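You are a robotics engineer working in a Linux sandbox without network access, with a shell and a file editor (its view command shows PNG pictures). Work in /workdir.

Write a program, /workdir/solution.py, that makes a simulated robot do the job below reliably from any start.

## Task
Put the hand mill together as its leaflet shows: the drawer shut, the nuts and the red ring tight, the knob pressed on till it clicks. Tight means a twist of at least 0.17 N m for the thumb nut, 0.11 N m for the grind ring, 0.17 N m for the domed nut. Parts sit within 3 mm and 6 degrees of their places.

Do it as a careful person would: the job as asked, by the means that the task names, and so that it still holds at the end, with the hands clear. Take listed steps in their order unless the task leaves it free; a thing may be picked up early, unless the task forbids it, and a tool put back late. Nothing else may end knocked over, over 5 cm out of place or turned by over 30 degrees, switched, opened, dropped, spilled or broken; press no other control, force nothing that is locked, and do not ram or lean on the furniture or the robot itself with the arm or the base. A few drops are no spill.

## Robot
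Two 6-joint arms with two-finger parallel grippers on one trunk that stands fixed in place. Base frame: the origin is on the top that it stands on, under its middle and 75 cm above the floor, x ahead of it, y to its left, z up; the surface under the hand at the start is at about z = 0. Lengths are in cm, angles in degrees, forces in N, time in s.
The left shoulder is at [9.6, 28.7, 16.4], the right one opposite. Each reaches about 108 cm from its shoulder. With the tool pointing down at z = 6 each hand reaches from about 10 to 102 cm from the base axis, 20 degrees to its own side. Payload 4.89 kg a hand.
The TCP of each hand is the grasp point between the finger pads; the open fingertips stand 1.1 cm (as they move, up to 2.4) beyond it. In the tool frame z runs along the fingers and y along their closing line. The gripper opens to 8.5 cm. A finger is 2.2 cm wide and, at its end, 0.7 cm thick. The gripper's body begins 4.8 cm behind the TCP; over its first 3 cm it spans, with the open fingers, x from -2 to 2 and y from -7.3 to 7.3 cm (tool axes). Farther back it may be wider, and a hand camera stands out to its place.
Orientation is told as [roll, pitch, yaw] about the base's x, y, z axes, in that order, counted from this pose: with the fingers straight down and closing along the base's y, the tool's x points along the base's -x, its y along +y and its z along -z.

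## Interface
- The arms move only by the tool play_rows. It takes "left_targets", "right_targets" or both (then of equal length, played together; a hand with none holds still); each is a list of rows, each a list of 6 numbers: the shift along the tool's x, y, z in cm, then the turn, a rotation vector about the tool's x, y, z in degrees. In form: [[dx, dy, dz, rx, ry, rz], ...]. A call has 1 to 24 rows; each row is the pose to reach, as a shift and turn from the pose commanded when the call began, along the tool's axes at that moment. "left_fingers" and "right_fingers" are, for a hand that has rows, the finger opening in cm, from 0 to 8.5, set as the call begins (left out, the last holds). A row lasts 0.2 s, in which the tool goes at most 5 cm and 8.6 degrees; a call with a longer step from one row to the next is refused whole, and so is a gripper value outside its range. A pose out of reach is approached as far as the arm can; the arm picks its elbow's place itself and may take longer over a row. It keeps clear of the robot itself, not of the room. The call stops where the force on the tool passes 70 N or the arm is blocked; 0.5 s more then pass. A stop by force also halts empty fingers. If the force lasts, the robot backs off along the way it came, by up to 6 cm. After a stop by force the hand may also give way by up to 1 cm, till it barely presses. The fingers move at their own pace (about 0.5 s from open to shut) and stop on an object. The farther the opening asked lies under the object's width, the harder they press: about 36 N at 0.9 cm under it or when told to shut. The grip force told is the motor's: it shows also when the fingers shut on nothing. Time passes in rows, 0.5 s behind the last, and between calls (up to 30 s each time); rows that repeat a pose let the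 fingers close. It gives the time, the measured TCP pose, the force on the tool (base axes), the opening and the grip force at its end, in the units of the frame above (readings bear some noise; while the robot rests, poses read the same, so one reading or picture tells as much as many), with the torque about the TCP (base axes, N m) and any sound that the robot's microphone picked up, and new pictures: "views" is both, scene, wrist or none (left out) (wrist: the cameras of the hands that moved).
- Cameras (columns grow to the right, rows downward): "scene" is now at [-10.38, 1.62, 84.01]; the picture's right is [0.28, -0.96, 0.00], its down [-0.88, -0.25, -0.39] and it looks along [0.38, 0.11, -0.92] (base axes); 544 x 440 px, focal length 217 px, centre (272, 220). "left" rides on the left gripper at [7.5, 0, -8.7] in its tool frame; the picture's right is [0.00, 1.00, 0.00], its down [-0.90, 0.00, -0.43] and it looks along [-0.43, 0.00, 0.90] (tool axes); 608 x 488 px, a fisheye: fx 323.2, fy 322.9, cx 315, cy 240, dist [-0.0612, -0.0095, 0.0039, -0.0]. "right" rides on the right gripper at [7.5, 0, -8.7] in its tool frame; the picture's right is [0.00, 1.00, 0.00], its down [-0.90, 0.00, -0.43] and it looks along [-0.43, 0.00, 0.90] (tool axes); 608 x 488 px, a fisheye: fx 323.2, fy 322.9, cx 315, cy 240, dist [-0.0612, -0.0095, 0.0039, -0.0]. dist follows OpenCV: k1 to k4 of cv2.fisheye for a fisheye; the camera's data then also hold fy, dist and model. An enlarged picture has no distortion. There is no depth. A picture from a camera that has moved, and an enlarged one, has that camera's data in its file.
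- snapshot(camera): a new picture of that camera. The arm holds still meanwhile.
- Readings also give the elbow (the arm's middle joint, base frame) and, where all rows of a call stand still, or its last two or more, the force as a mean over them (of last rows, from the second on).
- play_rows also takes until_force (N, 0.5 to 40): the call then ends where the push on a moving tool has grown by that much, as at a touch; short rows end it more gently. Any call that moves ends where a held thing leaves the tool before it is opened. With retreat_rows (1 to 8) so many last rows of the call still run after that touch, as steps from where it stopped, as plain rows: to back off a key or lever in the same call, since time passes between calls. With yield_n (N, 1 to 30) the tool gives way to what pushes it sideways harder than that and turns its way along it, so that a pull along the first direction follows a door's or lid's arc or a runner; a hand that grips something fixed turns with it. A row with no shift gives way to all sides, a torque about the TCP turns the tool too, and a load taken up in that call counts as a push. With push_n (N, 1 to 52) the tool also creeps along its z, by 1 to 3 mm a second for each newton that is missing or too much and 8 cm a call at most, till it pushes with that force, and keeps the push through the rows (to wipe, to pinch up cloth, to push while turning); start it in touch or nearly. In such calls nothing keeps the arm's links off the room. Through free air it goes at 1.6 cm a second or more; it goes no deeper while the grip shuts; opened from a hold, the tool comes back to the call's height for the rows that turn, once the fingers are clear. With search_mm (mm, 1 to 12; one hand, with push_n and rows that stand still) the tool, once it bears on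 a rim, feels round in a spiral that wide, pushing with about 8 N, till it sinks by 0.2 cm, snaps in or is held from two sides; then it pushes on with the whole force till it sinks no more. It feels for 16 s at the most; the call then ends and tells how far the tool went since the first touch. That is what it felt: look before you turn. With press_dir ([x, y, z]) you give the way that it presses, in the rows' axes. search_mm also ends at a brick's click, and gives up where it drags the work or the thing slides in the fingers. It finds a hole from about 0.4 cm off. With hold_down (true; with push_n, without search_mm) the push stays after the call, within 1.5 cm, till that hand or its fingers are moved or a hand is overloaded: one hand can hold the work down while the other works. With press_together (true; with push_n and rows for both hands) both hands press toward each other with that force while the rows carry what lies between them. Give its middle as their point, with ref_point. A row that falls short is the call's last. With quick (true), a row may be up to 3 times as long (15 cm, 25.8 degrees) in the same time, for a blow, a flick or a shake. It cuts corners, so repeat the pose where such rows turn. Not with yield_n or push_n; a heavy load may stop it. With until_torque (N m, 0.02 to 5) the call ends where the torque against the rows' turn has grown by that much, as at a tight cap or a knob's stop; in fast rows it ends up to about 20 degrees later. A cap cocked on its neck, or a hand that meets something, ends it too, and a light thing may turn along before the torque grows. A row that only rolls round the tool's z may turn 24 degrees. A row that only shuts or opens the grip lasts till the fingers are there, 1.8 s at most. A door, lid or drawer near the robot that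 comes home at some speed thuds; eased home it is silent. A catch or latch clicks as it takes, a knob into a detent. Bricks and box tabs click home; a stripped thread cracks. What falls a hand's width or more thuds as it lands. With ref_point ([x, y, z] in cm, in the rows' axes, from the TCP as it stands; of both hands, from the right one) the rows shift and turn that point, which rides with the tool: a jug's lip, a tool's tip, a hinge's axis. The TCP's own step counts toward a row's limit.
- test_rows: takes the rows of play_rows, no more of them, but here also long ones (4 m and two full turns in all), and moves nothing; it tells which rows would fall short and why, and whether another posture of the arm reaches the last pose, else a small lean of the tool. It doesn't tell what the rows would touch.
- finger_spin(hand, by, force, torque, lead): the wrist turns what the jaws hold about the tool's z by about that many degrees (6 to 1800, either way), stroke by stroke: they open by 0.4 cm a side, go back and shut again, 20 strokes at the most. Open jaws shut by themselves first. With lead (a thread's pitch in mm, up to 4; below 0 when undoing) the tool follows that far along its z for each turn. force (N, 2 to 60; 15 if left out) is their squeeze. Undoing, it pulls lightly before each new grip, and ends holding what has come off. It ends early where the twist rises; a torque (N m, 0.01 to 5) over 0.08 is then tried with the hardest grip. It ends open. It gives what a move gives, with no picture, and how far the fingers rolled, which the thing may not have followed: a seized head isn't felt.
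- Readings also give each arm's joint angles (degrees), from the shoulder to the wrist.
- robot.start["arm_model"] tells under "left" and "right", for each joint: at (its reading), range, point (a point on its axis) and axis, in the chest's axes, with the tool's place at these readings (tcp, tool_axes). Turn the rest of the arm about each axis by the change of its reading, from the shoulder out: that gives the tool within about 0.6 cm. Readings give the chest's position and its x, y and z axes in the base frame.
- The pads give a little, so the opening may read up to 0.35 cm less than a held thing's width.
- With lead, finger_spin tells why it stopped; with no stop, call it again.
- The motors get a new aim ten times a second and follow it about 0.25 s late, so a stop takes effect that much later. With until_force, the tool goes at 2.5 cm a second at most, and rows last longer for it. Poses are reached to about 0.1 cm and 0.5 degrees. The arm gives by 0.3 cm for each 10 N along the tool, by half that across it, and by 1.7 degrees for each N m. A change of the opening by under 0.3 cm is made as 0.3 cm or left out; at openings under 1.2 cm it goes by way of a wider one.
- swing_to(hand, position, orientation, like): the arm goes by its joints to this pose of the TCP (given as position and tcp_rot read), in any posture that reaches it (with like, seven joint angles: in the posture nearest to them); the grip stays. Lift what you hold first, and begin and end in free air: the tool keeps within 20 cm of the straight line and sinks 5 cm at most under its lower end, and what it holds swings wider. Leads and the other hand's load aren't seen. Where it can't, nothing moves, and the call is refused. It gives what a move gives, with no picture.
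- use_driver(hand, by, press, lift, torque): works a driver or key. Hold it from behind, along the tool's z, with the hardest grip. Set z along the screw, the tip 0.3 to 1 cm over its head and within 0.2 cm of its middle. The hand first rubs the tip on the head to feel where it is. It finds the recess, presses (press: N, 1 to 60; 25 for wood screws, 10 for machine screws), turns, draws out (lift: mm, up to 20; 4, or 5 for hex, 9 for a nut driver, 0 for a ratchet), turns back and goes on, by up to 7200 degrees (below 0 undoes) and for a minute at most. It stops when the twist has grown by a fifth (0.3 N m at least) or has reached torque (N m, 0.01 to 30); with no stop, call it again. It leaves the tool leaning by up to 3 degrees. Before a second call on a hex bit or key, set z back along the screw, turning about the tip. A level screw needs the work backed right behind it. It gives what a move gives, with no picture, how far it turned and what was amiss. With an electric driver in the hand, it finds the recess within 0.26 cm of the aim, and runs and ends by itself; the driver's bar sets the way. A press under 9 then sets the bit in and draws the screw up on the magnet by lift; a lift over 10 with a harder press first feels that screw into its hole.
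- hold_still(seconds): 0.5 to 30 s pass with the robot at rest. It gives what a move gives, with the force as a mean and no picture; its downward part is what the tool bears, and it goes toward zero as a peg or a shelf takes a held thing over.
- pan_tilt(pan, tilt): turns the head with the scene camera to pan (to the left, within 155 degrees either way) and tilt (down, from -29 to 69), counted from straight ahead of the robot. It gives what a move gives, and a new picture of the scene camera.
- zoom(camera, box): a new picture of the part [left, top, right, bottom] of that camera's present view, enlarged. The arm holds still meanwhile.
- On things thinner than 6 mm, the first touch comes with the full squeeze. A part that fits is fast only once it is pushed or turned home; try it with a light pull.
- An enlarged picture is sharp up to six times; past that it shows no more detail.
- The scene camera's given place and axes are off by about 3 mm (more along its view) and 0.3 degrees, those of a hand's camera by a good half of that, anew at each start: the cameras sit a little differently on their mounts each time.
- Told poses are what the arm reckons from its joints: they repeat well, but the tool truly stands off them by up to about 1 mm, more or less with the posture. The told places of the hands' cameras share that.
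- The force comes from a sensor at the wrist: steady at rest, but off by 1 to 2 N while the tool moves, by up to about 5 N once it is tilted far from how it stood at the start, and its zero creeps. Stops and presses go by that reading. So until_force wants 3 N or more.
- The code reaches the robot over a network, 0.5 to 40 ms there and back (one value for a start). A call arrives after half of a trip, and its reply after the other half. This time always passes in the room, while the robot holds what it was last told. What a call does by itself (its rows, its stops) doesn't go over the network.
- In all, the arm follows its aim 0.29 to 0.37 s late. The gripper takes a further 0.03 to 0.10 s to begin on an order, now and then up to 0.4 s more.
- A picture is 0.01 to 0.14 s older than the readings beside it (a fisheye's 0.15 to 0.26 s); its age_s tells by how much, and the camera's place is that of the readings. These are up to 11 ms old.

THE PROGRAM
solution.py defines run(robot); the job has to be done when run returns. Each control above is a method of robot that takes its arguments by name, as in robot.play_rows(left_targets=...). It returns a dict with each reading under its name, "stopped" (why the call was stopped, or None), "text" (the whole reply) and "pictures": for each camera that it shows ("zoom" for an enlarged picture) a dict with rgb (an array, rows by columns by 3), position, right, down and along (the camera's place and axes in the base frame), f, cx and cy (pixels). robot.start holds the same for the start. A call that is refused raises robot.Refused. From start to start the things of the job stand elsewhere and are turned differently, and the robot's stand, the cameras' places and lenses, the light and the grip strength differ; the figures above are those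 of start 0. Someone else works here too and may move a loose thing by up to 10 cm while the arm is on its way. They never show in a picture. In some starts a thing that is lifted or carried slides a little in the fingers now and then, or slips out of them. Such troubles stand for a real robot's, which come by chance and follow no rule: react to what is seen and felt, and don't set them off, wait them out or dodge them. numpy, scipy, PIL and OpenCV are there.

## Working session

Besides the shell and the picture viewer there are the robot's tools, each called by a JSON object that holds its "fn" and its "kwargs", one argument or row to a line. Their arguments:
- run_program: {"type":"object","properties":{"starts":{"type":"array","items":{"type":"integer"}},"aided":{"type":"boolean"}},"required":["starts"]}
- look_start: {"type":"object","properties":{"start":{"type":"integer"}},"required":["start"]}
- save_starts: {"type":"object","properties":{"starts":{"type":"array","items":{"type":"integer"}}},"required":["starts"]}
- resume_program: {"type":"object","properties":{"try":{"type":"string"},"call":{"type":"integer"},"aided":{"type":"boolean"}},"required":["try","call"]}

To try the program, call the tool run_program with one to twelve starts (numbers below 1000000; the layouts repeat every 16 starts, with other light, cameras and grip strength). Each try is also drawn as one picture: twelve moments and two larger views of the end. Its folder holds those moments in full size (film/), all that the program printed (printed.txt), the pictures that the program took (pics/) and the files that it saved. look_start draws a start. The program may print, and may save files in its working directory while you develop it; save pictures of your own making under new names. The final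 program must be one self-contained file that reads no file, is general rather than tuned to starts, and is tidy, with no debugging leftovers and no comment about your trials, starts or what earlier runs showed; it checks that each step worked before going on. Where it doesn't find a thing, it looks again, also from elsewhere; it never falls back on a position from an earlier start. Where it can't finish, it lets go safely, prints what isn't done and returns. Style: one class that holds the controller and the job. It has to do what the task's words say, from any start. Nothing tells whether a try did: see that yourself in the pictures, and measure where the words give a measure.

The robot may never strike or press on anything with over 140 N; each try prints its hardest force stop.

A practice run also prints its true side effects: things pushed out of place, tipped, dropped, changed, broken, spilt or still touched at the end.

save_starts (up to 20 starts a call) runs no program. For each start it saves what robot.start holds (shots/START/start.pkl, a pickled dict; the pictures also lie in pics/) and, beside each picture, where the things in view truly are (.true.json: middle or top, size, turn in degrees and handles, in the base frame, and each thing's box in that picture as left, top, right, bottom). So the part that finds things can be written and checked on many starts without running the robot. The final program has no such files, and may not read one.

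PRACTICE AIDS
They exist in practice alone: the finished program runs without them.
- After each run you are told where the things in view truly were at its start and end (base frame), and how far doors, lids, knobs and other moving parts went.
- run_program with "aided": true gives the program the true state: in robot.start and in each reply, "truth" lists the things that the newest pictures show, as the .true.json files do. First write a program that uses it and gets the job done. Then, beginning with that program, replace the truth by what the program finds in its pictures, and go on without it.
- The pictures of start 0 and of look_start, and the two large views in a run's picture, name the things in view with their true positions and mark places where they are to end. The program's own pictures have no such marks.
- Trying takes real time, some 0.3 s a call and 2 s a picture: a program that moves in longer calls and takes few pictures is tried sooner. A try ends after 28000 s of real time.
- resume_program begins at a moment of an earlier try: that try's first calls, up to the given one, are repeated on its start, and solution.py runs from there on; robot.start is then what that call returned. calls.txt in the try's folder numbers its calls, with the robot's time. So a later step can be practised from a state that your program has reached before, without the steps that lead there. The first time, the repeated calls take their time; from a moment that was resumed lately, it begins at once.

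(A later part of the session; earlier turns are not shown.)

```bash
cd /workdir && cat src/10_robot.py src/20_fit.py
```

```text
class MillBuilder:
    """The controller of both arms, and the job."""

    def __init__(self, robot):
        self.robot, self.now = robot, robot.start
        self.aim = {hand: self.tool(hand) for hand in HANDS}
        self.load = dict.fromkeys(HANDS)
        self.mount = {camera: np.eye(4) for camera in (*HANDS, "scene")}
        self.grey = {camera: np.full(3, 105.0) for camera in self.mount}
        self.lens = {camera: self.view_of(camera, shot) for camera, shot in robot.start["pictures"].items()}
        self.rest = {hand: min(self.joints(hand)[0], 0) for hand in HANDS}
        self.way_out = dict.fromkeys(HANDS)
        self.things, self.last_seen = {}, {}
        self.walls, self.right_edge = np.zeros((0, 3)), np.inf
        self.bay, self.crank_yaw, self.heard = None, 0, ""
        self.failures, self.random = 0, np.random.default_rng(0)

    def whim(self, count=None):
        """Random costs that grow once a step has failed twice, so that the next try goes another way."""
        return self.random.uniform(0, 0.7 * max(self.failures - 1, 0), count)

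    # ---------------------------------------------------------------- readings and plain moves
    def call(self, control, **arguments):
        reply = getattr(self.robot, control)(**arguments)
        self.heard += "".join(row for row in reply["text"].splitlines() if row.startswith("heard"))
        if "left_position" in reply:
            self.now = reply
        return reply

    def tool(self, hand):
        turn = Rotation.from_euler("xyz", self.now[hand + "_tcp_rot"], degrees=True).as_matrix()
        return frame(self.now[hand + "_position"], turn * [-1, 1, -1])

    def joints(self, hand):
        return np.delete(self.now[hand + "_joint angles"], 2)

    def opening(self, hand):
        return float(np.clip(self.now[hand + "_opening"], 0, 8.5))

    def force(self, hand):
        return np.array(self.now[hand + "_ft_force"])

    def play(self, hand, poses, fingers=None, **options):
        """Takes the tool through the poses. Returns why it stopped early, or None."""
        if fingers is not None:
            options[hand + "_fingers"] = float(np.clip(fingers, 0, 8.5))
        for first in range(0, len(poses), 24):
            steps = inverse(self.aim[hand]) @ np.array(poses[first:first + 24])
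            rows = [[*map(float, step[:3, 3]), *map(float, turn_of(step))] for step in steps]
            stopped = self.call("play_rows", **{hand + "_targets": rows}, **options)["stopped"]
            goal, there = self.aim[hand] @ steps[-1], self.tool(hand)
            arrived = not stopped and "push_n" not in options and np.less(gap(goal, there), (0.5, 2)).all()
            self.aim[hand] = between(there, goal, 0.7) if arrived else there
            if stopped:
                return stopped
        return None

    def glide(self, hand, goal, step=4.0, **options):
        return self.play(hand, [*line(self.aim[hand], goal, step), goal], **options)

    def nudge(self, hand, by, step=4.0, **options):
        return self.glide(hand, shifted(self.aim[hand], by), step, **options)

    def set_fingers(self, hand, opening):
        self.play(hand, [self.aim[hand]] * 3, opening)

    # ---------------------------------------------------------------- keeping clear
    def body(self, hand):
        """The balls of an arm as it stands."""
        gripper = placed(self.tool(hand), gripper_balls(round(self.opening(hand), 1)))
        return np.vstack([gripper, arm_at(hand, self.joints(hand))[1]])

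    def obstacles(self, without=()):
        clouds = [carry(thing.pose, thing.form.cloud) for name, thing in self.things.items()
                  if name not in without and thing.grip is None]
        return cKDTree(np.vstack([self.walls, *clouds]), balanced_tree=False, compact_nodes=False)

    def room(self, hand, joints, opening, obstacles, load=None, other=None):
        """How much room the hand, its arm and its load have at these joint angles, 2.5 cm at the most."""
        room, valid = np.full(len(joints), -9.0), np.isfinite(joints).all(-1)
        if not valid.any():
            return room
        poses, arm = arm_at(hand, joints[valid])
        gripper = gripper_balls(round(opening, 1))
        gripper = gripper + np.outer(0.05 * np.maximum(-gripper[:, 2] - 2, 0), [0, 0, 0, 1])
        small, large = placed(poses, gripper[gripper[:, 3] < 1.3]), placed(poses, gripper[gripper[:, 3] >= 1.3])
        held, rooms = [] if load is None else [placed(poses, load)], [np.full(len(poses), 2.5)]
        for balls in (small, large, *held, arm + [0, 0, 0, 0.5]):
            near = obstacles.query(balls[..., :3], distance_upper_bound=balls[..., 3].max() + 2.5)[0]
            rooms.append((np.minimum(near, balls[..., 2]) - balls[..., 3]).min(1))
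        hand_balls = np.concatenate([small[:, ::5], large[:, ::2], *held], 1)
        moving = np.concatenate([hand_balls, arm[:, SHOULDER_BALLS:]], 1)
        beside = BASES if other is None else np.vstack([BASES, other[other[:, 3] > 0.5][::2]])
        rooms += [apart(moving, MAST) + 1.0, apart(moving, beside) - 2.4, apart(hand_balls, arm[:, :UPPER_BALLS]) - 2.2]
        room[valid] = np.min(rooms, 0)
        return room

    def carried(self, hand):
        """The balls of what the hand holds, in the tool's axes."""
        thing = self.load[hand]
        return None if thing is None else placed(thing.grip, load_balls(thing.kind))

    @staticmethod
    def shaft(hand, pose, room_on):
        """Joint angles, each with its room, that lead straight up from the pose, or aside where something hangs over it."""
        def step_to(steps, least):
            way = joints_for(hand, [shifted(pose, step) for step in steps], slack=4)
            room = room_on(way)
            return room.max() > least and (steps[room.argmax()], way[room.argmax()], room.max())
        stops, found = [], step_to([0 * Z], -8)
        while found and len(stops) < 21:
            pose, stops = shifted(pose, found[0]), [*stops, found[1:]]
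            found = (step_to([1.5 * Z], min(stops[0][1], 0.15) - 0.12)
                     or step_to(1.2 * heading(np.arange(0, 360, 45)), stops[-1][1] + 0.1))
        return stops

    def route(self, hand, goal, opening):
        """Joint angles that lead to the goal: straight up, across, straight down. None if no way is clear."""
        obstacles, other, load = self.obstacles(), self.body(OTHER[hand]), self.carried(hand)
        marks = np.array([[0, 0, 0, 0], [7, 0, -9, 0], [0, 6, -6, 0]])

        def room_on(way):
            return self.room(hand, way, opening, obstacles, load, other)

        def allowed(way, ends, growth):
            """The room to ask for on the way: what there is at its ends, and more with the distance from them."""
            places = placed(arm_at(hand, np.vstack([way, *(end[0] for end in ends)]))[0], marks)
            return np.min([room - 0.1 + growth * np.linalg.norm(places[:-2] - place, axis=-1).max(1)
                           for (_, room), place in zip(ends, places[-2:])], 0)
        shafts = [self.shaft(hand, pose, room_on) for pose in (self.aim[hand], goal)]
        stops = [{min(k, len(shaft) - 1) for k in (0, 2, 5, 9, 14, 20) if shaft} for shaft in shafts]
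        bends = np.vstack([np.zeros(6), np.outer((1, 2), (8, -14, 6, -8, 0, 0)),
                           np.random.default_rng(0).normal((-5, -10, -5, 0, 0, 0), (18, 12, 15, 15, 10, 25), (30, 6))])
        options = []
        for i, j, k in itertools.product(*stops, range(len(bends))):
            first, last = shafts[0][i][0], shafts[1][j][0]
            middle = (first + last) / 2 + bends[k]
            if np.less(JOINT_RANGE[0], middle).all() and np.less(middle, JOINT_RANGE[1]).all():
                options.append((2 * (i + j) + 2 * k + np.abs([first - middle, last - middle]).max(1).sum(), i, j, middle))
        best, lowest = None, np.inf
        for tried, (cost, i, j, middle) in enumerate(sorted(options, key=lambda option: option[0])):
            if cost >= lowest or (best is not None and tried > 60):
                break
            tops = shafts[0][i], shafts[1][j]
            way = np.vstack([np.linspace(a, b, int(np.abs(a - b).max() / 2.5) + 2)
                             for a, b in itertools.pairwise([tops[0][0], middle, tops[1][0]])])
            least = np.minimum(allowed(way, tops, 0.15), 0.8)
            if (room_on(way[2::5]) > least[2::5]).all() and ((room := room_on(way)) > least).all():
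                cost += 40 * max((np.minimum(allowed(way, (shafts[0][0], shafts[1][0]), 0.1), 2.5) - room).max(), 0)
                if cost < lowest:
                    rise, fall = ([joints for joints, _ in shaft[:k + 1]] for shaft, k in zip(shafts, (i, j)))
                    best, lowest = np.vstack([rise, way, fall[::-1]]), cost
        return best

    def travel(self, hand, goal, fingers=None, needed=True):
        """Goes to the goal through free air. Unless it is needed, it may return False for want of a way."""
        way = self.route(hand, goal, max(fingers or 0, self.opening(hand)))
        if way is None:
            if needed:
                raise RuntimeError(f"the {hand} hand has no clear way")
            return False
        poses, rows = arm_at(hand, way)[0], [self.aim[hand]]
        for pose, following in itertools.pairwise(poses):
            if np.greater(gap(rows[-1], following), (4.5, 7)).any():
                rows += list(line(rows[-1], pose, 4.5))
        rows += [*line(rows[-1], goal, 2.5), goal]
        self.way_out[hand] = None
        stopped = self.play(hand, rows[1:], fingers)
        if stopped or np.greater(gap(self.tool(hand), goal), (1, 4)).any():
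            raise RuntimeError(f"the {hand} hand did not arrive: {stopped}")
        self.way_out[hand] = goal[:3, 3]
        return True

    def back_out(self, hand):
        """Goes straight back to where the hand's last travel ended."""
        if self.way_out[hand] is not None:
            self.nudge(hand, self.way_out[hand] - self.aim[hand][:3, 3], 1.2)

    def parked(self, hand):
        """The tool's pose and the arm's balls when it is drawn back, high and to its own side."""
        pose, arm = arm_at(hand, np.array([self.rest[hand], -10, 84, 74, 90, self.rest[hand]]))
        return pose, np.vstack([placed(pose, gripper_balls(8.5)), arm])

    def is_parked(self, hand):
        return gap(self.tool(hand), self.parked(hand)[0])[0] < 3

    def park(self, hand):
        if not self.is_parked(hand):
            self.travel(hand, self.parked(hand)[0])

    # ---------------------------------------------------------------- pictures
    def view_of(self, camera, shot):
        axes = Rotation.from_matrix(np.column_stack([shot["right"], shot["down"], shot["along"]])).as_matrix()
        told = frame(shot["position"], axes)
        view = Record(camera=camera, rgb=shot["rgb"], told=told, pose=told @ self.mount[camera], dist=shot.get("dist"),
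                      f=np.array([shot["f"], shot.get("fy", shot["f"])]), centre=np.array([shot["cx"], shot["cy"]]),
                      layers={}, tool=told @ inverse(HAND_CAMERA))
        balls = np.vstack([self.body("left"), self.body("right"), BASES, MAST[:4]])
        rays = balls[:, :3] - told[:3, 3]
        lengths, corners = np.linalg.norm(rays, axis=1), sight(view, np.multiply(shot["rgb"].shape[1::-1], [[0], [0.5], [1]]))
        spans = np.degrees(np.arcsin(np.minimum((balls[:, 3] + 0.3) / lengths, 1)))
        field = angle(corners, corners[1]).max() + 5
        view.balls = balls[(lengths > balls[:, 3] + 2.2) & (angle(rays, corners[1]) < field + spans)]
        view.held = {thing.name: (thing.form, self.tool(hand) @ thing.grip, 0.15)
                     for hand, thing in self.load.items() if thing}
        view.grey = self.table_colour(view)
        return view

    def table_colour(self, view):
        """The table's grey as this camera gives it, taken anew from each picture that shows much of the table."""
        points = grid_round((30, 8), (20, 34), 1.5)
        points = points[self.in_sight(view, points, [])]
        if len(points) > 350:
            colours = sample(view.rgb, project(view, points)[None])[0] + 1.0
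            tints = np.diff(np.log(colours))
            alike = (np.abs(tints - tints[::10, None]) < 0.08).all(-1)
            self.grey[view.camera] = np.median(colours[alike[alike.sum(1).argmax()]], 0)
        return self.grey[view.camera]

    def picture(self, camera, points=None):
        """A new picture: the whole view, or enlarged round these points."""
        if points is None:
            return self.view_of(camera, self.call("snapshot", camera=camera)["pictures"][camera])
        lens = self.lens[camera]
        if camera in HANDS:
            lens.pose = self.tool(camera) @ HAND_CAMERA @ self.mount[camera]
        pixels, size = project(lens, points), np.array(lens.rgb.shape[1::-1])
        half = np.clip(np.ptp(pixels, axis=0).max() * 0.55 + 12, 45, 210)
        middle = np.clip((pixels.min(0) + pixels.max(0)) / 2, half, size - half)
        box = [int(edge) for edge in (*(middle - half), *(middle + half))]
        return self.view_of(camera, self.call("zoom", camera=camera, box=box)["pictures"]["zoom"])

    def screens(self, *without):
        """The things that may hide others, as posed shapes."""
        return [(thing.form, thing.pose, 0.2 if name == "leaflet" else -0.12) for name, thing in self.things.items()
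                if name not in without and thing.grip is None]

    @staticmethod
    def layer(view, level):
        """The picture halved level times and smoothed, with the table's grey as its unit."""
        if level not in view.layers:
            image = view.rgb.astype(np.float32)
            for _ in range(level):
                image = cv2.resize(image, None, fx=0.5, fy=0.5, interpolation=cv2.INTER_AREA)
            view.layers[level] = cv2.GaussianBlur(image, (0, 0), 0.8) / view.grey.astype(np.float32)
        return view.layers[level]

    @staticmethod
    def unscreened(eye, points, balls, screens):
        """Which points have none of these balls and posed shapes between them and the eye."""
        middle = points.mean(0)
        size = np.linalg.norm(points - middle, axis=1).max()
        seen = ~behind(balls[covers(balls, middle[None], eye, size + 0.1)[0]], points, eye, 0.1)
        for form, pose, margin in screens:
            near = seen & behind(np.append(carry(pose, form.middle), form.size)[None], points, eye, max(margin, 0))
            if near.any():
                seen[near] = ~hidden(form, pose, points[near], eye, margin)
        return seen

    def in_sight(self, view, points, screens):
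        """Which points the picture shows."""
        eye, pixels = view.pose[:3, 3], project(view, points)
        seen = ((pixels > 2) & (pixels < np.array(view.rgb.shape[1::-1]) - 2)).all(-1)
        seen &= unit(points - eye) @ view.pose[:3, 2] > 0.6
        if seen.any():
            seen[seen] = self.unscreened(eye, points[seen], view.balls, screens)
        return seen

    # ---------------------------------------------------------------- fitting shapes to edges
    def outline(self, form, pose, view, screens=()):
        """Points of the shape's edges that the view shows, and the step along the edge at each."""
        rows = form.edges
        toward = carry(inverse(pose), view.pose[:3, 3]) - rows[:, :3]
        one, two = dot(toward, rows[:, 6:9]) > 0, dot(toward, rows[:, 9:12]) > 0
        rows = rows[(one != two) | (one & (rows[:, 12] > 0))]
        points = carry(pose, rows[:, :3])
        own = [(form, pose, -0.015)] * (len(form.solids) > 1)
        seen = self.in_sight(view, points, [*own, *screens, *(held for held in view.held.values() if held[0] is not form)])
        return points[seen], rows[seen, 3:6] @ pose[:3, :3].T

    def edge_equations(self, form, pose, view, reach, screens, pivot):
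        """For each edge point: how a shift and a turn of the shape move it across the edge in the picture,
        how far off the picture's edge lies (both in cm), how clear that edge is, and the length it stands for."""
        points, steps = self.outline(form, pose, view, screens)
        if len(points) < 4:
            return np.zeros((0, 6)), np.zeros(0), np.zeros(0), np.zeros(0)
        pixels = project(view, points)
        moves = np.stack([project(view, points + 0.01 * axis) - pixels for axis in (X, Y, Z)], -1) / 0.01
        along = np.einsum("nij,nj->ni", moves, steps)
        across = unit(along[:, ::-1] * [1, -1])
        slopes = np.einsum("ni,nij->nj", across, moves)
        scale = np.linalg.norm(slopes, axis=1) + 1e-6
        level = int(np.clip(np.log2(reach * np.median(scale) / 4), 0, 3))
        span = max(reach * np.median(scale) / 2 ** level, 2.0)
        offsets = np.arange(-np.ceil(span) - 2, np.ceil(span) + 2.1, 0.5)
        lines = pixels[:, None] / 2 ** level + offsets[:, None] * across[:, None]
        side = 1.5 * across[:, None, ::-1] * [1, -1]
        values = sum(sample(self.layer(view, level), lines + k * side) for k in (-1, 0, 1)) / 3
        strength = np.linalg.norm(values[:, 3:] - values[:, :-3], axis=-1)
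        before, here, after = strength[:, :-2], strength[:, 1:-1], strength[:, 2:]
        places = offsets[1:-4] + 0.75 + 0.25 * (after - before) / np.maximum(2 * here - before - after, 1e-6)
        contrast = here / (values[:, 2:-3].mean(-1) + 0.3)
        clear = (here >= before) * (here > after) * contrast ** 2 / (contrast ** 2 + 0.08 ** 2)
        best = np.arange(len(points)), (clear * np.sqrt(contrast) * np.exp(-np.minimum(places / span, 9) ** 2)).argmax(1)
        slopes /= scale[:, None]
        return (np.hstack([slopes, np.radians(np.cross(points - pivot, slopes))]),
                np.clip(places[best], -99, 99) * 2 ** level / scale, clear[best], np.linalg.norm(along, axis=1) / scale)

    def fit(self, form, pose, views, give, reaches, screens=(), axes=np.eye(3), about=(0, 0, 0), mount_give=(0,) * 6):
        """Draws the pose to the edges in the views. give: how freely it may shift along the axes and turn about
        them, round its point about; mount_give: the same for the camera on its mount.
        Returns the pose and the share of its edges that are seen there."""
        basis, mount = np.kron(np.eye(2), axes) * give, np.diag(mount_give)
        total, share = np.zeros(12), 0.0
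        for reach in reaches:
            parts, pivot = [], carry(pose, about)
            for view in views:
                slopes, *rest = self.edge_equations(form, pose, view, reach, screens, pivot)
                lever = np.radians(np.cross(pivot - view.pose[:3, 3], slopes[:, :3]))
                camera = -np.hstack([slopes[:, :3], slopes[:, 3:] + lever]) @ np.kron(np.eye(2), view.pose[:3, :3])
                parts.append([np.hstack([slopes @ basis, camera @ mount]), *rest])
            slopes, gaps, clear, lengths = (np.concatenate(p) for p in zip(*parts))
            if len(gaps) < 8:
                return pose, 0.0
            step = np.zeros(12)
            for width in (1.0, 0.5, 0.3):
                near = 1 / (1 + ((gaps - slopes @ step) / (width * reach)) ** 2) ** 2
                weights = clear * near * np.sqrt(lengths) / (0.5 * reach) ** 2
                step = np.linalg.solve((slopes.T * weights) @ slopes + np.eye(12), slopes.T @ (weights * gaps) - total)
            share = (clear * lengths) @ (np.abs(gaps - slopes @ step) < 0.6 * reach) / lengths.sum()
            total += step
            move, slip = basis @ step[:6], mount @ step[6:]
            pose = shifted(turned(pose, move[3:], pivot), move[:3])
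            for view in views:
                view.pose = view.pose @ frame(slip[:3], slip[3:])
        return pose, share

    # ---------------------------------------------------------------- close looks
    def vantage(self, points, near, without=(), others=(), hands=HANDS):
        """A hand and a pose from which its camera sees the points well, and not as the other views do; or None."""
        target, obstacles = (points.min(0) + points.max(0)) / 2, self.obstacles()
        options, points = [], thinned(points, 30)[0]
        for hand in hands:
            poses, costs = [], []
            for yaw, lean, more in itertools.product(range(0, 360, 20), (0, -14, 14, -28), (0, 5, 11, 19)):
                poses.append(looking_at(target, near + more, yaw, lean))
                way = target - carry(poses[-1], HAND_CAMERA[:3, 3])
                costs.append(more / 12 + abs(lean) / 40 + 0.3 * self.is_parked(hand) + max(target[1] * MIRROR[hand][1], 0) / 80
                             + sum(max(42 - angle(way, target - view.pose[:3, 3]), 0) / 10 for view in others))
            joints = joints_for(hand, poses)
            costs += np.abs(joints - self.joints(hand)).max(1) / 250 + strain(joints) + self.whim(len(poses))
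            options += [(cost, hand, pose, row) for cost, pose, row in zip(costs, poses, joints) if np.isfinite(cost)]
        best, lowest = None, np.inf
        for cost, hand, pose, joints in sorted(options, key=lambda option: option[0]):
            if cost >= lowest:
                break
            other = self.parked(OTHER[hand])[1]
            if self.room(hand, joints[None], 8.5, obstacles, None, other)[0] > 1.5:
                balls = np.vstack([arm_at(hand, joints)[1], other, BASES, MAST[:4]])
                cost += 5 * (1 - self.unscreened(carry(pose, HAND_CAMERA[:3, 3]), points, balls, self.screens(*without)).mean())
                if cost < lowest:
                    best, lowest = (hand, pose), cost
        return best

    def look(self, points, near, without=(), others=(), hands=HANDS):
        """An enlarged picture of the points by one of the hands, or None if neither gets there."""
        while hands and (found := self.vantage(points, near, without, others, hands)):
            hand, pose = found
            self.park(OTHER[hand])
            if self.travel(hand, pose, 8.5, needed=False):
                return self.picture(hand, points)
            hands = set(hands) - {hand}
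        return None

    def calibrate(self, hand):
        """Finds how the hand's camera sits on its mount, and the case's pose, from views all round the case."""
        case, views, fits = self.things["case"], [], []
        self.park(OTHER[hand])
        for yaw, lean in ((-140, -18), (-70, 5), (0, -25), (70, 0), (140, -18)):
            for far, less, turn in itertools.product((24, 31, 38), (1, 0.4, -0.3), (0, 20, -20)):
                pose = looking_at(carry(case.pose, DECK * Z), far, yaw + turn + 10 * self.whim(), lean * less)
                room = self.room(hand, joints_for(hand, [pose]), 8.5, self.obstacles(), None, self.body(OTHER[hand]))[0]
                if room > 1.5 and self.travel(hand, pose, 8.5, needed=False):
                    views.append(self.picture(hand, carry(case.pose, case.form.corners)))
                    break
        if len(views) < 3:
            raise RuntimeError(f"the {hand} hand does not get round the case")
        give, screens = (1, 1, 0.03, 0.05, 0.05, 3), self.screens("case")
        poses = [case.pose @ frame(turn=yaw * Z) for yaw in range(-44, 45, 4)]
        rough, = self.likeliest(case.form, poses, views, screens, 0.2, grid_round((0, 0), 3, 0.3))
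        for quarter in (0, 90):
            copies = [Record(**vars(view)) for view in views]
            pose, _ = self.fit(case.form, rough @ frame(turn=quarter * Z), copies, give, (0.9, 0.6, 0.4), screens)
            pose, share = self.fit(case.form, flat(pose), copies, give, (0.4, 0.3, 0.2, 0.15, 0.1, 0.08, 0.06), screens,
                                   mount_give=(0.2, 0.2, 0.2, 0.25, 0.25, 0.25))
            fits.append((self.agreement(case.form, pose, copies, screens, 0)[0], share, pose, copies))
        self.say("quarters", np.array([one[:2] for one in fits]).T.flatten())
        _, share, pose, views = max(fits, key=lambda one: one[0])
        self.trace("calibrated", case, views, pose, share)
        if share < 0.35:
            raise RuntimeError(f"the {hand} camera could not be checked on the case")
        self.mount[hand] = inverse(views[0].told) @ views[0].pose
        self.move_case(pose)

    def openness(self, pose):
        """Above 0 if the case, taken at this pose, shows its opening where it should: two jambs, and no wall's foot."""
        lines = [(np.linspace((x, -5.41, 2.2), (x, -5.41, 4.2), 20), X) for x in (-4.63, 4.63)]
        lines.append((np.linspace((-4, -5.41, FLOOR), (4, -5.41, FLOOR), 20), Z))
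        view = self.look(carry(pose, np.vstack([points for points, _ in lines])), 24)
        if view is None:
            return 0.0
        steps = [abs(np.log(np.divide(*(sample(view.rgb, project(view, carry(pose, points + side * across))[None]).mean() + 2
                                        for side in (-0.22, 0.22))))) for points, across in lines]
        self.trace("openness " + str(np.array(steps)), self.things["case"], [view], pose, 0)
        return (steps[0] + steps[1]) / 2 - steps[2]

    def move_case(self, pose):
        """Notes the case's pose, and with it those of the parts on it."""
        change = pose @ inverse(self.things["case"].pose)
        for thing in self.things.values():
            if thing.fitted or thing.name == "case":
                thing.pose = change @ thing.pose
```

```bash
cd /workdir && cat src/25_find.py src/30_survey.py
```

```text
    # ---------------------------------------------------------------- finding things
    def paint_maps(self, view):
        """How much the pixels of the halved picture look like each paint. Grey ones have to stand out as well."""
        if "paints" not in view.layers:
            image = cv2.resize(view.rgb, None, fx=0.5, fy=0.5, interpolation=cv2.INTER_AREA)
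            logs = np.log((image + 2.0) / (view.grey + 2)).astype(np.float32)
            colours = np.dstack([-np.diff(logs), logs.mean(-1)])
            window = int(np.clip(2 * view.f[0] / view.pose[2, 3], 4, 90)) * 2 + 1
            change = logs - np.log((cv2.medianBlur(image, window) + 2.0) / (view.grey + 2))
            fine = cv2.GaussianBlur(np.log(view.rgb.mean(-1, dtype=np.float32) + 2), (0, 0), max(window / 70, 0.7))
            specks = cv2.morphologyEx(fine, cv2.MORPH_TOPHAT, np.ones((window // 6 * 2 + 1,) * 2))
            specks = cv2.GaussianBlur(np.clip(specks - 0.05, 0, 0.4), (0, 0), window / 14)[::2, ::2]
            marks = {"steel": ramp(specks, 0, 0.08), "ivory": ramp(specks, 0, 0.08), "white": ramp(change[..., 2], 0.1, 0.4),
                     "black": ramp(-change.mean(-1), 0.05, 0.25)}
            maps = [np.exp(-0.5 * (((colours - row[:3]) / row[3:]) ** 2).sum(-1)) * marks.get(paint, 1)
                    for paint, row in PAINTS.items()]
            view.layers["paints"] = np.array([cv2.GaussianBlur(one, (0, 0), 0.8) for one in maps], np.float16)
        return view.layers["paints"]

    def open_map(self, view, name):
        """Which pixels of the halved picture show neither the robot nor a known thing, the board apart."""
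        size = self.paint_maps(view).shape[:0:-1]
        pixels = np.stack(np.meshgrid(*(np.arange(3, 2 * length, 6) for length in size)), -1)
        points, eye = at_height(view, pixels, 0).reshape(-1, 3), view.pose[:3, 3]
        if "robot" not in view.layers:
            view.layers["robot"] = ~behind(view.balls, points, eye, 0.3) & (unit(points - eye) @ view.pose[:3, 2] > 0.6)
        screens = [(form, pose, 0.5) for form, pose, _ in [*self.screens(name, "board"), *view.held.values()]]
        shown = view.layers["robot"] & self.unscreened(eye, points, view.balls[:0], screens)
        return np.pad(cv2.resize(shown.reshape(pixels.shape[:2]).astype(np.uint8), size), 1)

    def resemblance(self, probes, poses, views, masks, picks=slice(None)):
        """For each pose: how much better the colours suit the thing on it than round it."""
        points, normals, paints, on = (rows[picks] for rows in vars(probes).values())
        sums = np.zeros((2, len(poses), len(points)))
        for view, mask in zip(views, masks):
            toward = view.pose[:3, 3] - poses[:, :3, 3]
            near = np.flatnonzero(unit(toward) @ view.pose[:3, 2] < -0.4)
            turns, toward = poses[near, :3, :3], toward[near]
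            pixels = project(view, points @ turns.transpose(0, 2, 1) + poses[near, None, :3, 3]) / 2
            u, v = np.clip(pixels + 1, 0, np.array(mask.shape[::-1]) - 1).astype(int).transpose(2, 0, 1)
            sharp = np.minimum(view.f[0] / np.linalg.norm(toward, axis=1, keepdims=True) / 8, 1)
            weights = mask[v, u] * ramp((unit(toward)[:, None] @ turns)[:, 0] @ normals.T, -0.1, 0.3) * sharp
            sums[0, near] += weights * np.pad(self.paint_maps(view), ((0, 0), (1, 1), (1, 1)))[paints, v, u]
            sums[1, near] += weights
        inside, outside = (sums[0][:, part].sum(1) / (sums[1][:, part].sum(1) + 0.2 * part.sum() + 1e-6) for part in (on, ~on))
        return inside - outside

    def support(self, points, margin=0.0):
        """The height of what these points lie over: the board, grown by the margin, or the table."""
        if "board" not in self.things:
            return np.zeros(np.shape(points)[:-1])
        local = carry(inverse(self.things["board"].pose), points)
        return BOARD_TOP * (np.abs(local[..., :2]) < SHAPES["board"].corners.max(0)[:2] + margin).all(-1)

    def likelihood(self, places):
        """Places behind the leaflets' row or toward the neighbour's work count for less."""
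        if "leaflet" not in self.things:
            return 1.0
        return 0.55 ** np.add(places[:, 0] > self.foot() + 1, places[:, 1] < self.right_edge, dtype=float)

    def guesses(self, name, views, places):
        """The poses on these places that suit the colours best, with their scores."""
        kind = kind_of(name)
        tilt, size = tilts_of(kind)[0], SHAPES[kind].size
        probes, masks = probes_of(kind, tilt), [self.open_map(view, name) for view in views]
        places = places + np.outer(self.support(places) * (size < 8), Z)
        places = places[self.unscreened(1000 * Z, places + 0.5 * Z, MAST[:1], self.screens(name))]
        yaws = [0] if kind == "leaflet" or kind in BANDS and not any(tilt) else range(0, 360, 12)

        def lying(yaw):
            return resting(kind, tilt, yaw) + np.pad(places[:, :, None], ((0, 0), (0, 1), (3, 0)))
        central = np.argsort(np.linalg.norm(carry(resting(kind, tilt), probes.points)[:, :2], axis=1) + 99 * ~probes.on)[:8]
        rough = self.resemblance(probes, lying(0), views, masks, central)
        places = places[np.argsort(-rough * self.likelihood(places))[:4000 // len(yaws) + 500]]
        poses = np.vstack([lying(yaw) for yaw in yaws])
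        middles, found = np.tile(places, (len(yaws), 1)), []
        scores = self.resemblance(probes, poses, views, masks) * self.likelihood(middles)
        while len(found) < 8 and scores.max() > max([0.03, *(0.3 * score for score, _ in found)]):
            best = scores.argmax()
            found.append((scores[best], poses[best]))
            scores[np.linalg.norm(middles - middles[best], axis=1) < size + 0.5] = 0
        return found

    def agreement(self, form, pose, views, screens, blur, shifts=np.zeros((1, 3))):
        """For each shift of the pose: how much of the shape's outline runs along edges in the views."""
        total = np.zeros(len(shifts))
        for view in views:
            points, steps = self.outline(form, pose, view, screens)
            if len(points) < 4:
                continue
            pixels = project(view, points)
            moves = (project(view, points + 0.01 * np.eye(3)[:, None]) - pixels) / 0.01
            scale = np.linalg.norm(moves) / (2 * len(points)) ** 0.5
            level = int(scale > 25)
            key = "edges", level, max(round(blur * scale / 2 ** level), 0.6)
            if key not in view.layers:
                image = self.layer(view, level)
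                slope = (cv2.Sobel(image, -1, 1, 0) + 1j * cv2.Sobel(image, -1, 0, 1)) / (image.mean(-1, keepdims=True) + 0.3)
                grain = (slope ** 2).sum(-1) / ((np.abs(slope) ** 2).sum(-1) + 0.2 ** 2)
                view.layers[key] = cv2.GaussianBlur(np.dstack([grain.real, grain.imag]), (0, 0), key[2])
            along = (project(view, points + steps) - pixels) @ [1, 1j] / scale
            across = -along ** 2 / (np.abs(along) + 1e-9)
            grain = sample(view.layers[key], (pixels + np.tensordot(shifts, moves, 1)) / 2 ** level)
            total += grain[..., 0] @ across.real + grain[..., 1] @ across.imag - 0.15 * np.abs(along).sum()
        return total / len(views) / (2 * np.pi * form.size)

    def likeliest(self, form, poses, views, screens, blur, shifts=np.zeros((1, 3)), count=1):
        """Of these poses, each with any of the shifts, those whose outlines run best along the edges."""
        scores = np.array([self.agreement(form, pose, views, screens, blur, shifts) for pose in poses])
        return [shifted(poses[k], shifts[scores[k].argmax()]) for k in np.argsort(-scores.max(1))[:count]]

    def candidates(self, name, views, middles, span):
        """Poses within the span of the middles where the thing may lie, the likeliest first."""
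        kind, ranked = kind_of(name), []
        form, middles = SHAPES[kind], np.array(middles)
        places = grid_round((middles.min(0) + middles.max(0)) / 2, np.ptp(middles, axis=0) / 2 + span,
                            np.clip(form.size / 5, 0.4, 1))
        reaches = np.multiply((1, 0.6, 0.4, 0.3), np.interp(form.size, (2.5, 4.5, 11), (0.7, 1.3, 2)))
        for score, pose in self.guesses(name, views, places):
            give = (1, 1, 0.02, 0.1, 0.1, 0 if kind in BANDS and form.size < 5 else 8)
            pose, share = self.fit(form, pose, views, give, reaches, self.screens(name), about=form.middle)
            ranked.append((share * score ** 0.5, pose))
        self.say("candidates", name, *[f"{show(pose)} {rank:.2f}" for rank, pose in sorted(ranked, key=lambda one: -one[0])[:4]])
        return [pose for _, pose in sorted(ranked, key=lambda one: -one[0])]

    def postures(self, kind, guess):
        """The ways in which a thing may lie at the guess, in groups of one tilt, and whether that tilt is loose."""
        place = carry(guess, SHAPES[kind].middle)
        if kind == "spindle" and tilt_of(guess) < 10:
            yield [guess], False
            return
        for tilt, height in itertools.product(tilts_of(kind), {float(self.support(place, margin)) for margin in (-1.5, 1.0)}):
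            loose = np.linalg.norm(tilt) % 180 > 1 or kind == "crank" and any(tilt)
            groups = ([range(0, 360, 12 if loose else 360)] if kind in BANDS and kind != "spindle" else
                      yaw_of(guess) + np.add.outer(np.arange(0, 360, 90), (-5, -2, 0, 2, 5)))
            for yaws in groups:
                yield [resting(kind, tilt, yaw, (*place[:2], height)) for yaw in yaws], loose

    def lacks_bore(self, pose, view):
        """Whether the view is bright where it should look into the dark bore in a part's underside."""
        slant = angle(-pose[:3, 2], view.pose[:3, 3] - pose[:3, 3])
        return 20 < slant < 60 and sample(self.layer(view, 0), project(view, pose[None, None, :3, 3])).mean() > 0.6

    def recognise(self, name, views, guess):
        """How the thing near the guess lies, from close views: its pose, how well edges and colours bear
        that out, and its lead over any other way to lie."""
        kind, screens, found = kind_of(name), self.screens(name), []
        form = SHAPES[kind]
        for poses, loose in self.postures(kind, guess):
            shifts = np.vstack([grid_round((0, 0), 1.2 + form.size / 9, 0.1) + up * Z for up in (0, 0.2)[:1 + loose]])
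            spin = 0 if kind in BANDS and not loose else 5
            give = (0.3, 0.3, 0.3, 10, 10, spin) if loose else (0.3, 0.3, 0.02, 0.1, 0.1, spin)
            for pose in self.likeliest(form, poses, views, screens, 0.04, shifts, 3 if len(poses) > 5 else 1):
                pose, _ = self.fit(form, pose, views, give, (0.15, 0.1, 0.1, 0.07, 0.06), screens, about=form.middle)
                if loose and kind in BANDS and abs(wrap(tilt_of(pose), 180)) < 12:
                    continue
                score = self.agreement(form, pose, views, screens, 0)[0] * (0.88 if loose or tilt_of(pose) > 5 else 1)
                if kind in ("dome", "knob") and any(self.lacks_bore(pose, view) for view in views):
                    score *= 0.6
                found.append((score, tidied(kind, pose)))
        score, pose = max(found, key=lambda one: one[0])
        axis = 0 if kind in ("drawer", "crank") else 2
        rivals = [other for other, rival in found if angle(rival[:3, axis], pose[:3, axis]) > 20]
        probes = probes_of(kind, max(tilts_of(kind), key=lambda tilt: frame(turn=tilt)[2, :3] @ pose[2, :3]))
        colour = self.resemblance(probes, pose[None], views, [self.open_map(view, name) for view in views])[0]
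        if kind == "spindle" and tilt_of(pose) < 10:
            colour = 0.4
        return Record(pose=pose, credit=score / CLARITY[name] * max(colour, 0) ** 0.25,
                      score=score / CLARITY[name], colour=colour,  # dev
                      lead=1 - max(rivals, default=0) / max(score, 0.01))


    # ---------------------------------------------------------------- the survey of the table
    def foot(self):
        """The x at which the leaflet stands on the table."""
        leaflet = self.things["leaflet"]
        return carry(leaflet.pose, leaflet.form.corners)[:, 0].min()

    def fence(self):
        """Walls to keep off: the room's, the row in which the leaflets stand, and a lid over the neighbour's work.
        The last two give way where a part has been seen."""
        foot = self.foot()
        places = np.array([carry(thing.pose, thing.form.middle) for name, thing in self.things.items() if name != "leaflet"])
        self.right_edge = min(self.right_edge, self.things["board"].pose[1, 3] - 17, places[:, 1].min() - 6.5)
        ys = np.arange(-70.0, 110)
        ys = ys[(np.abs(ys - self.things["leaflet"].pose[1, 3]) > 21)
                & (np.abs(ys - places[places[:, 0] > foot - 3, 1:2]) > 11).all(0)]
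        self.walls = np.array([(foot + 0.55 * z, y, z) for y in ys for z in range(28)]
                              + [(foot + 20, y, z) for y in range(-60, 100, 3) for z in range(0, 90, 3)]
                              + [(x, -54, z) for x in range(-20, 80, 3) for z in range(0, 90, 3)]
                              + [(foot - back, self.right_edge - y, 12.5) for back in range(5, 36) for y in range(14)])
        self.walls = self.walls[np.linalg.norm(self.walls - SHOULDER, axis=1) > 24]

    def overview(self, pan, tilt):
        """Whole pictures of the head and of both parked hands."""
        for hand in HANDS:
            self.park(hand)
        self.lens["scene"] = self.view_of("scene", self.call("pan_tilt", pan=pan, tilt=tilt)["pictures"]["scene"])
        return [self.lens["scene"], *(self.picture(hand) for hand in HANDS)]

    def find_workplace(self):
        """Finds the case, the board and the leaflet, and checks both hands' cameras on the case."""
        views, wanted = [], {"case", "board", "leaflet"}
        for pan, tilt in ((15, 66), (40, 55), (-10, 55)):
            views += self.overview(pan, tilt)
            self.things = {}
            for name, middle, span in (("case", (32, 15), (34, 45)), ("board", (32, 0), (34, 45)), ("leaflet", (62, 15), (18, 30))):
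                if poses := self.candidates(name, views, [middle], span):
                    self.things[name] = new_thing(name, poses[0])
                    self.trace("wide", self.things[name], views, poses[0], 0)
            if wanted <= set(self.things):
                self.fence()
                for hand in HANDS:
                    self.calibrate(hand)
                self.move_case(max((self.things["case"].pose @ frame(turn=yaw * Z) for yaw in (0, 180)), key=self.openness))
                return
        raise RuntimeError(f"not found: {', '.join(wanted - set(self.things))}")

    def inspect(self, name, guess):
        """Looks at the guess closely from two sides, and from more while it is in doubt how the thing lies."""
        form, views, found = SHAPES[kind_of(name)], [], None
        while len(views) < 4 and (len(views) < 2 or found.credit > 0.36 and (found.lead < 0.16 or found.credit < 0.48)):
            view = self.look(carry(guess, form.corners), 21 + form.size, [name], views, [v.camera for v in views[:1]] or HANDS)
            if view is None:
                break
            views.append(view)
            if len(views) > 1:
                found = self.recognise(name, views, guess)
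                self.judge(name, views, guess, found)
        return found

    def find(self, name, guesses):
        """Inspects the guesses till one of them clearly is the thing, or takes the best that is good enough."""
        best = None
        for guess in guesses[:4]:
            found = self.inspect(name, guess)
            if found and found.credit > (best.credit if best else 0.42):
                best = found
                if best.credit > 0.5:
                    break
        if best:
            self.things[name] = new_thing(name, best.pose)
            self.fence()

    def spindle_stands(self, views):
        """Where the spindle may stand in the board, the likelier first. That also tells which way the board lies."""
        board = self.things["board"]
        pose, _ = self.fit(board.form, board.pose, views, (1, 1, 0.02, 0.05, 0.05, 3), (1.2, 0.8, 0.5, 0.3, 0.2), self.screens("board"))
        poses = [flat(pose), flat(pose) @ frame(turn=180 * Z)]
        scores = [self.agreement(SHAPES["spindle"], pose @ SPINDLE_STAND, views, self.screens("spindle"), 0.1,
                                 grid_round((0, 0), 0.5, 0.1)).max() for pose in poses]
        self.say("stands", show(pose), np.array(scores))
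        board.pose = poses[np.argmax(scores)]
        return [board.pose @ SPINDLE_STAND]

    def search(self, names, middles):
        """Looks over the table round the middles for those parts that are not known, if need be from two sides."""
        span, others = (14.5, 16), [[self.lens["scene"]] for _ in middles]
        for _ in range(2):
            if set(names) <= set(self.things):
                return
            views = []
            for middle, earlier in zip(middles, others):
                if view := self.look(grid_round(middle, span, 4.8) + Z, 36, others=earlier):
                    views.append(view)
                    earlier[:] = [view]
            self.keep("tiles", views)
            for name in names:
                if name == "spindle" and name not in self.things:
                    self.find(name, self.spindle_stands(views))
                if name not in self.things:
                    self.find(name, self.candidates(name, views, middles, np.add(span, 4)))

    def search_table(self):
        """Searches the whole workplace for all parts that are not known."""
        corner = np.array([self.foot(), self.things["board"].pose[1, 3]])
        self.search(CLARITY, corner + [(-37.5, -9), (-8.5, -9), (-8.5, 22.5), (-8.5, 54), (-37.5, 54), (-37.5, 22.5)])

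    def forget(self, thing):
        """Notes that a thing is no longer sure to be where it was."""
        self.last_seen[thing.name] = thing.pose[:2, 3]
        if thing.name != "case":
            del self.things[thing.name]

    def located(self, name):
        """The part; if it is not known, it is searched for, first where it was last seen."""
        if name not in self.things and name in self.last_seen:
            self.search([name], [self.last_seen[name]])
        if name not in self.things:
            self.search_table()
        if name not in self.things:
            raise RuntimeError(f"the {name} is nowhere to be seen")
        return self.things[name]
```

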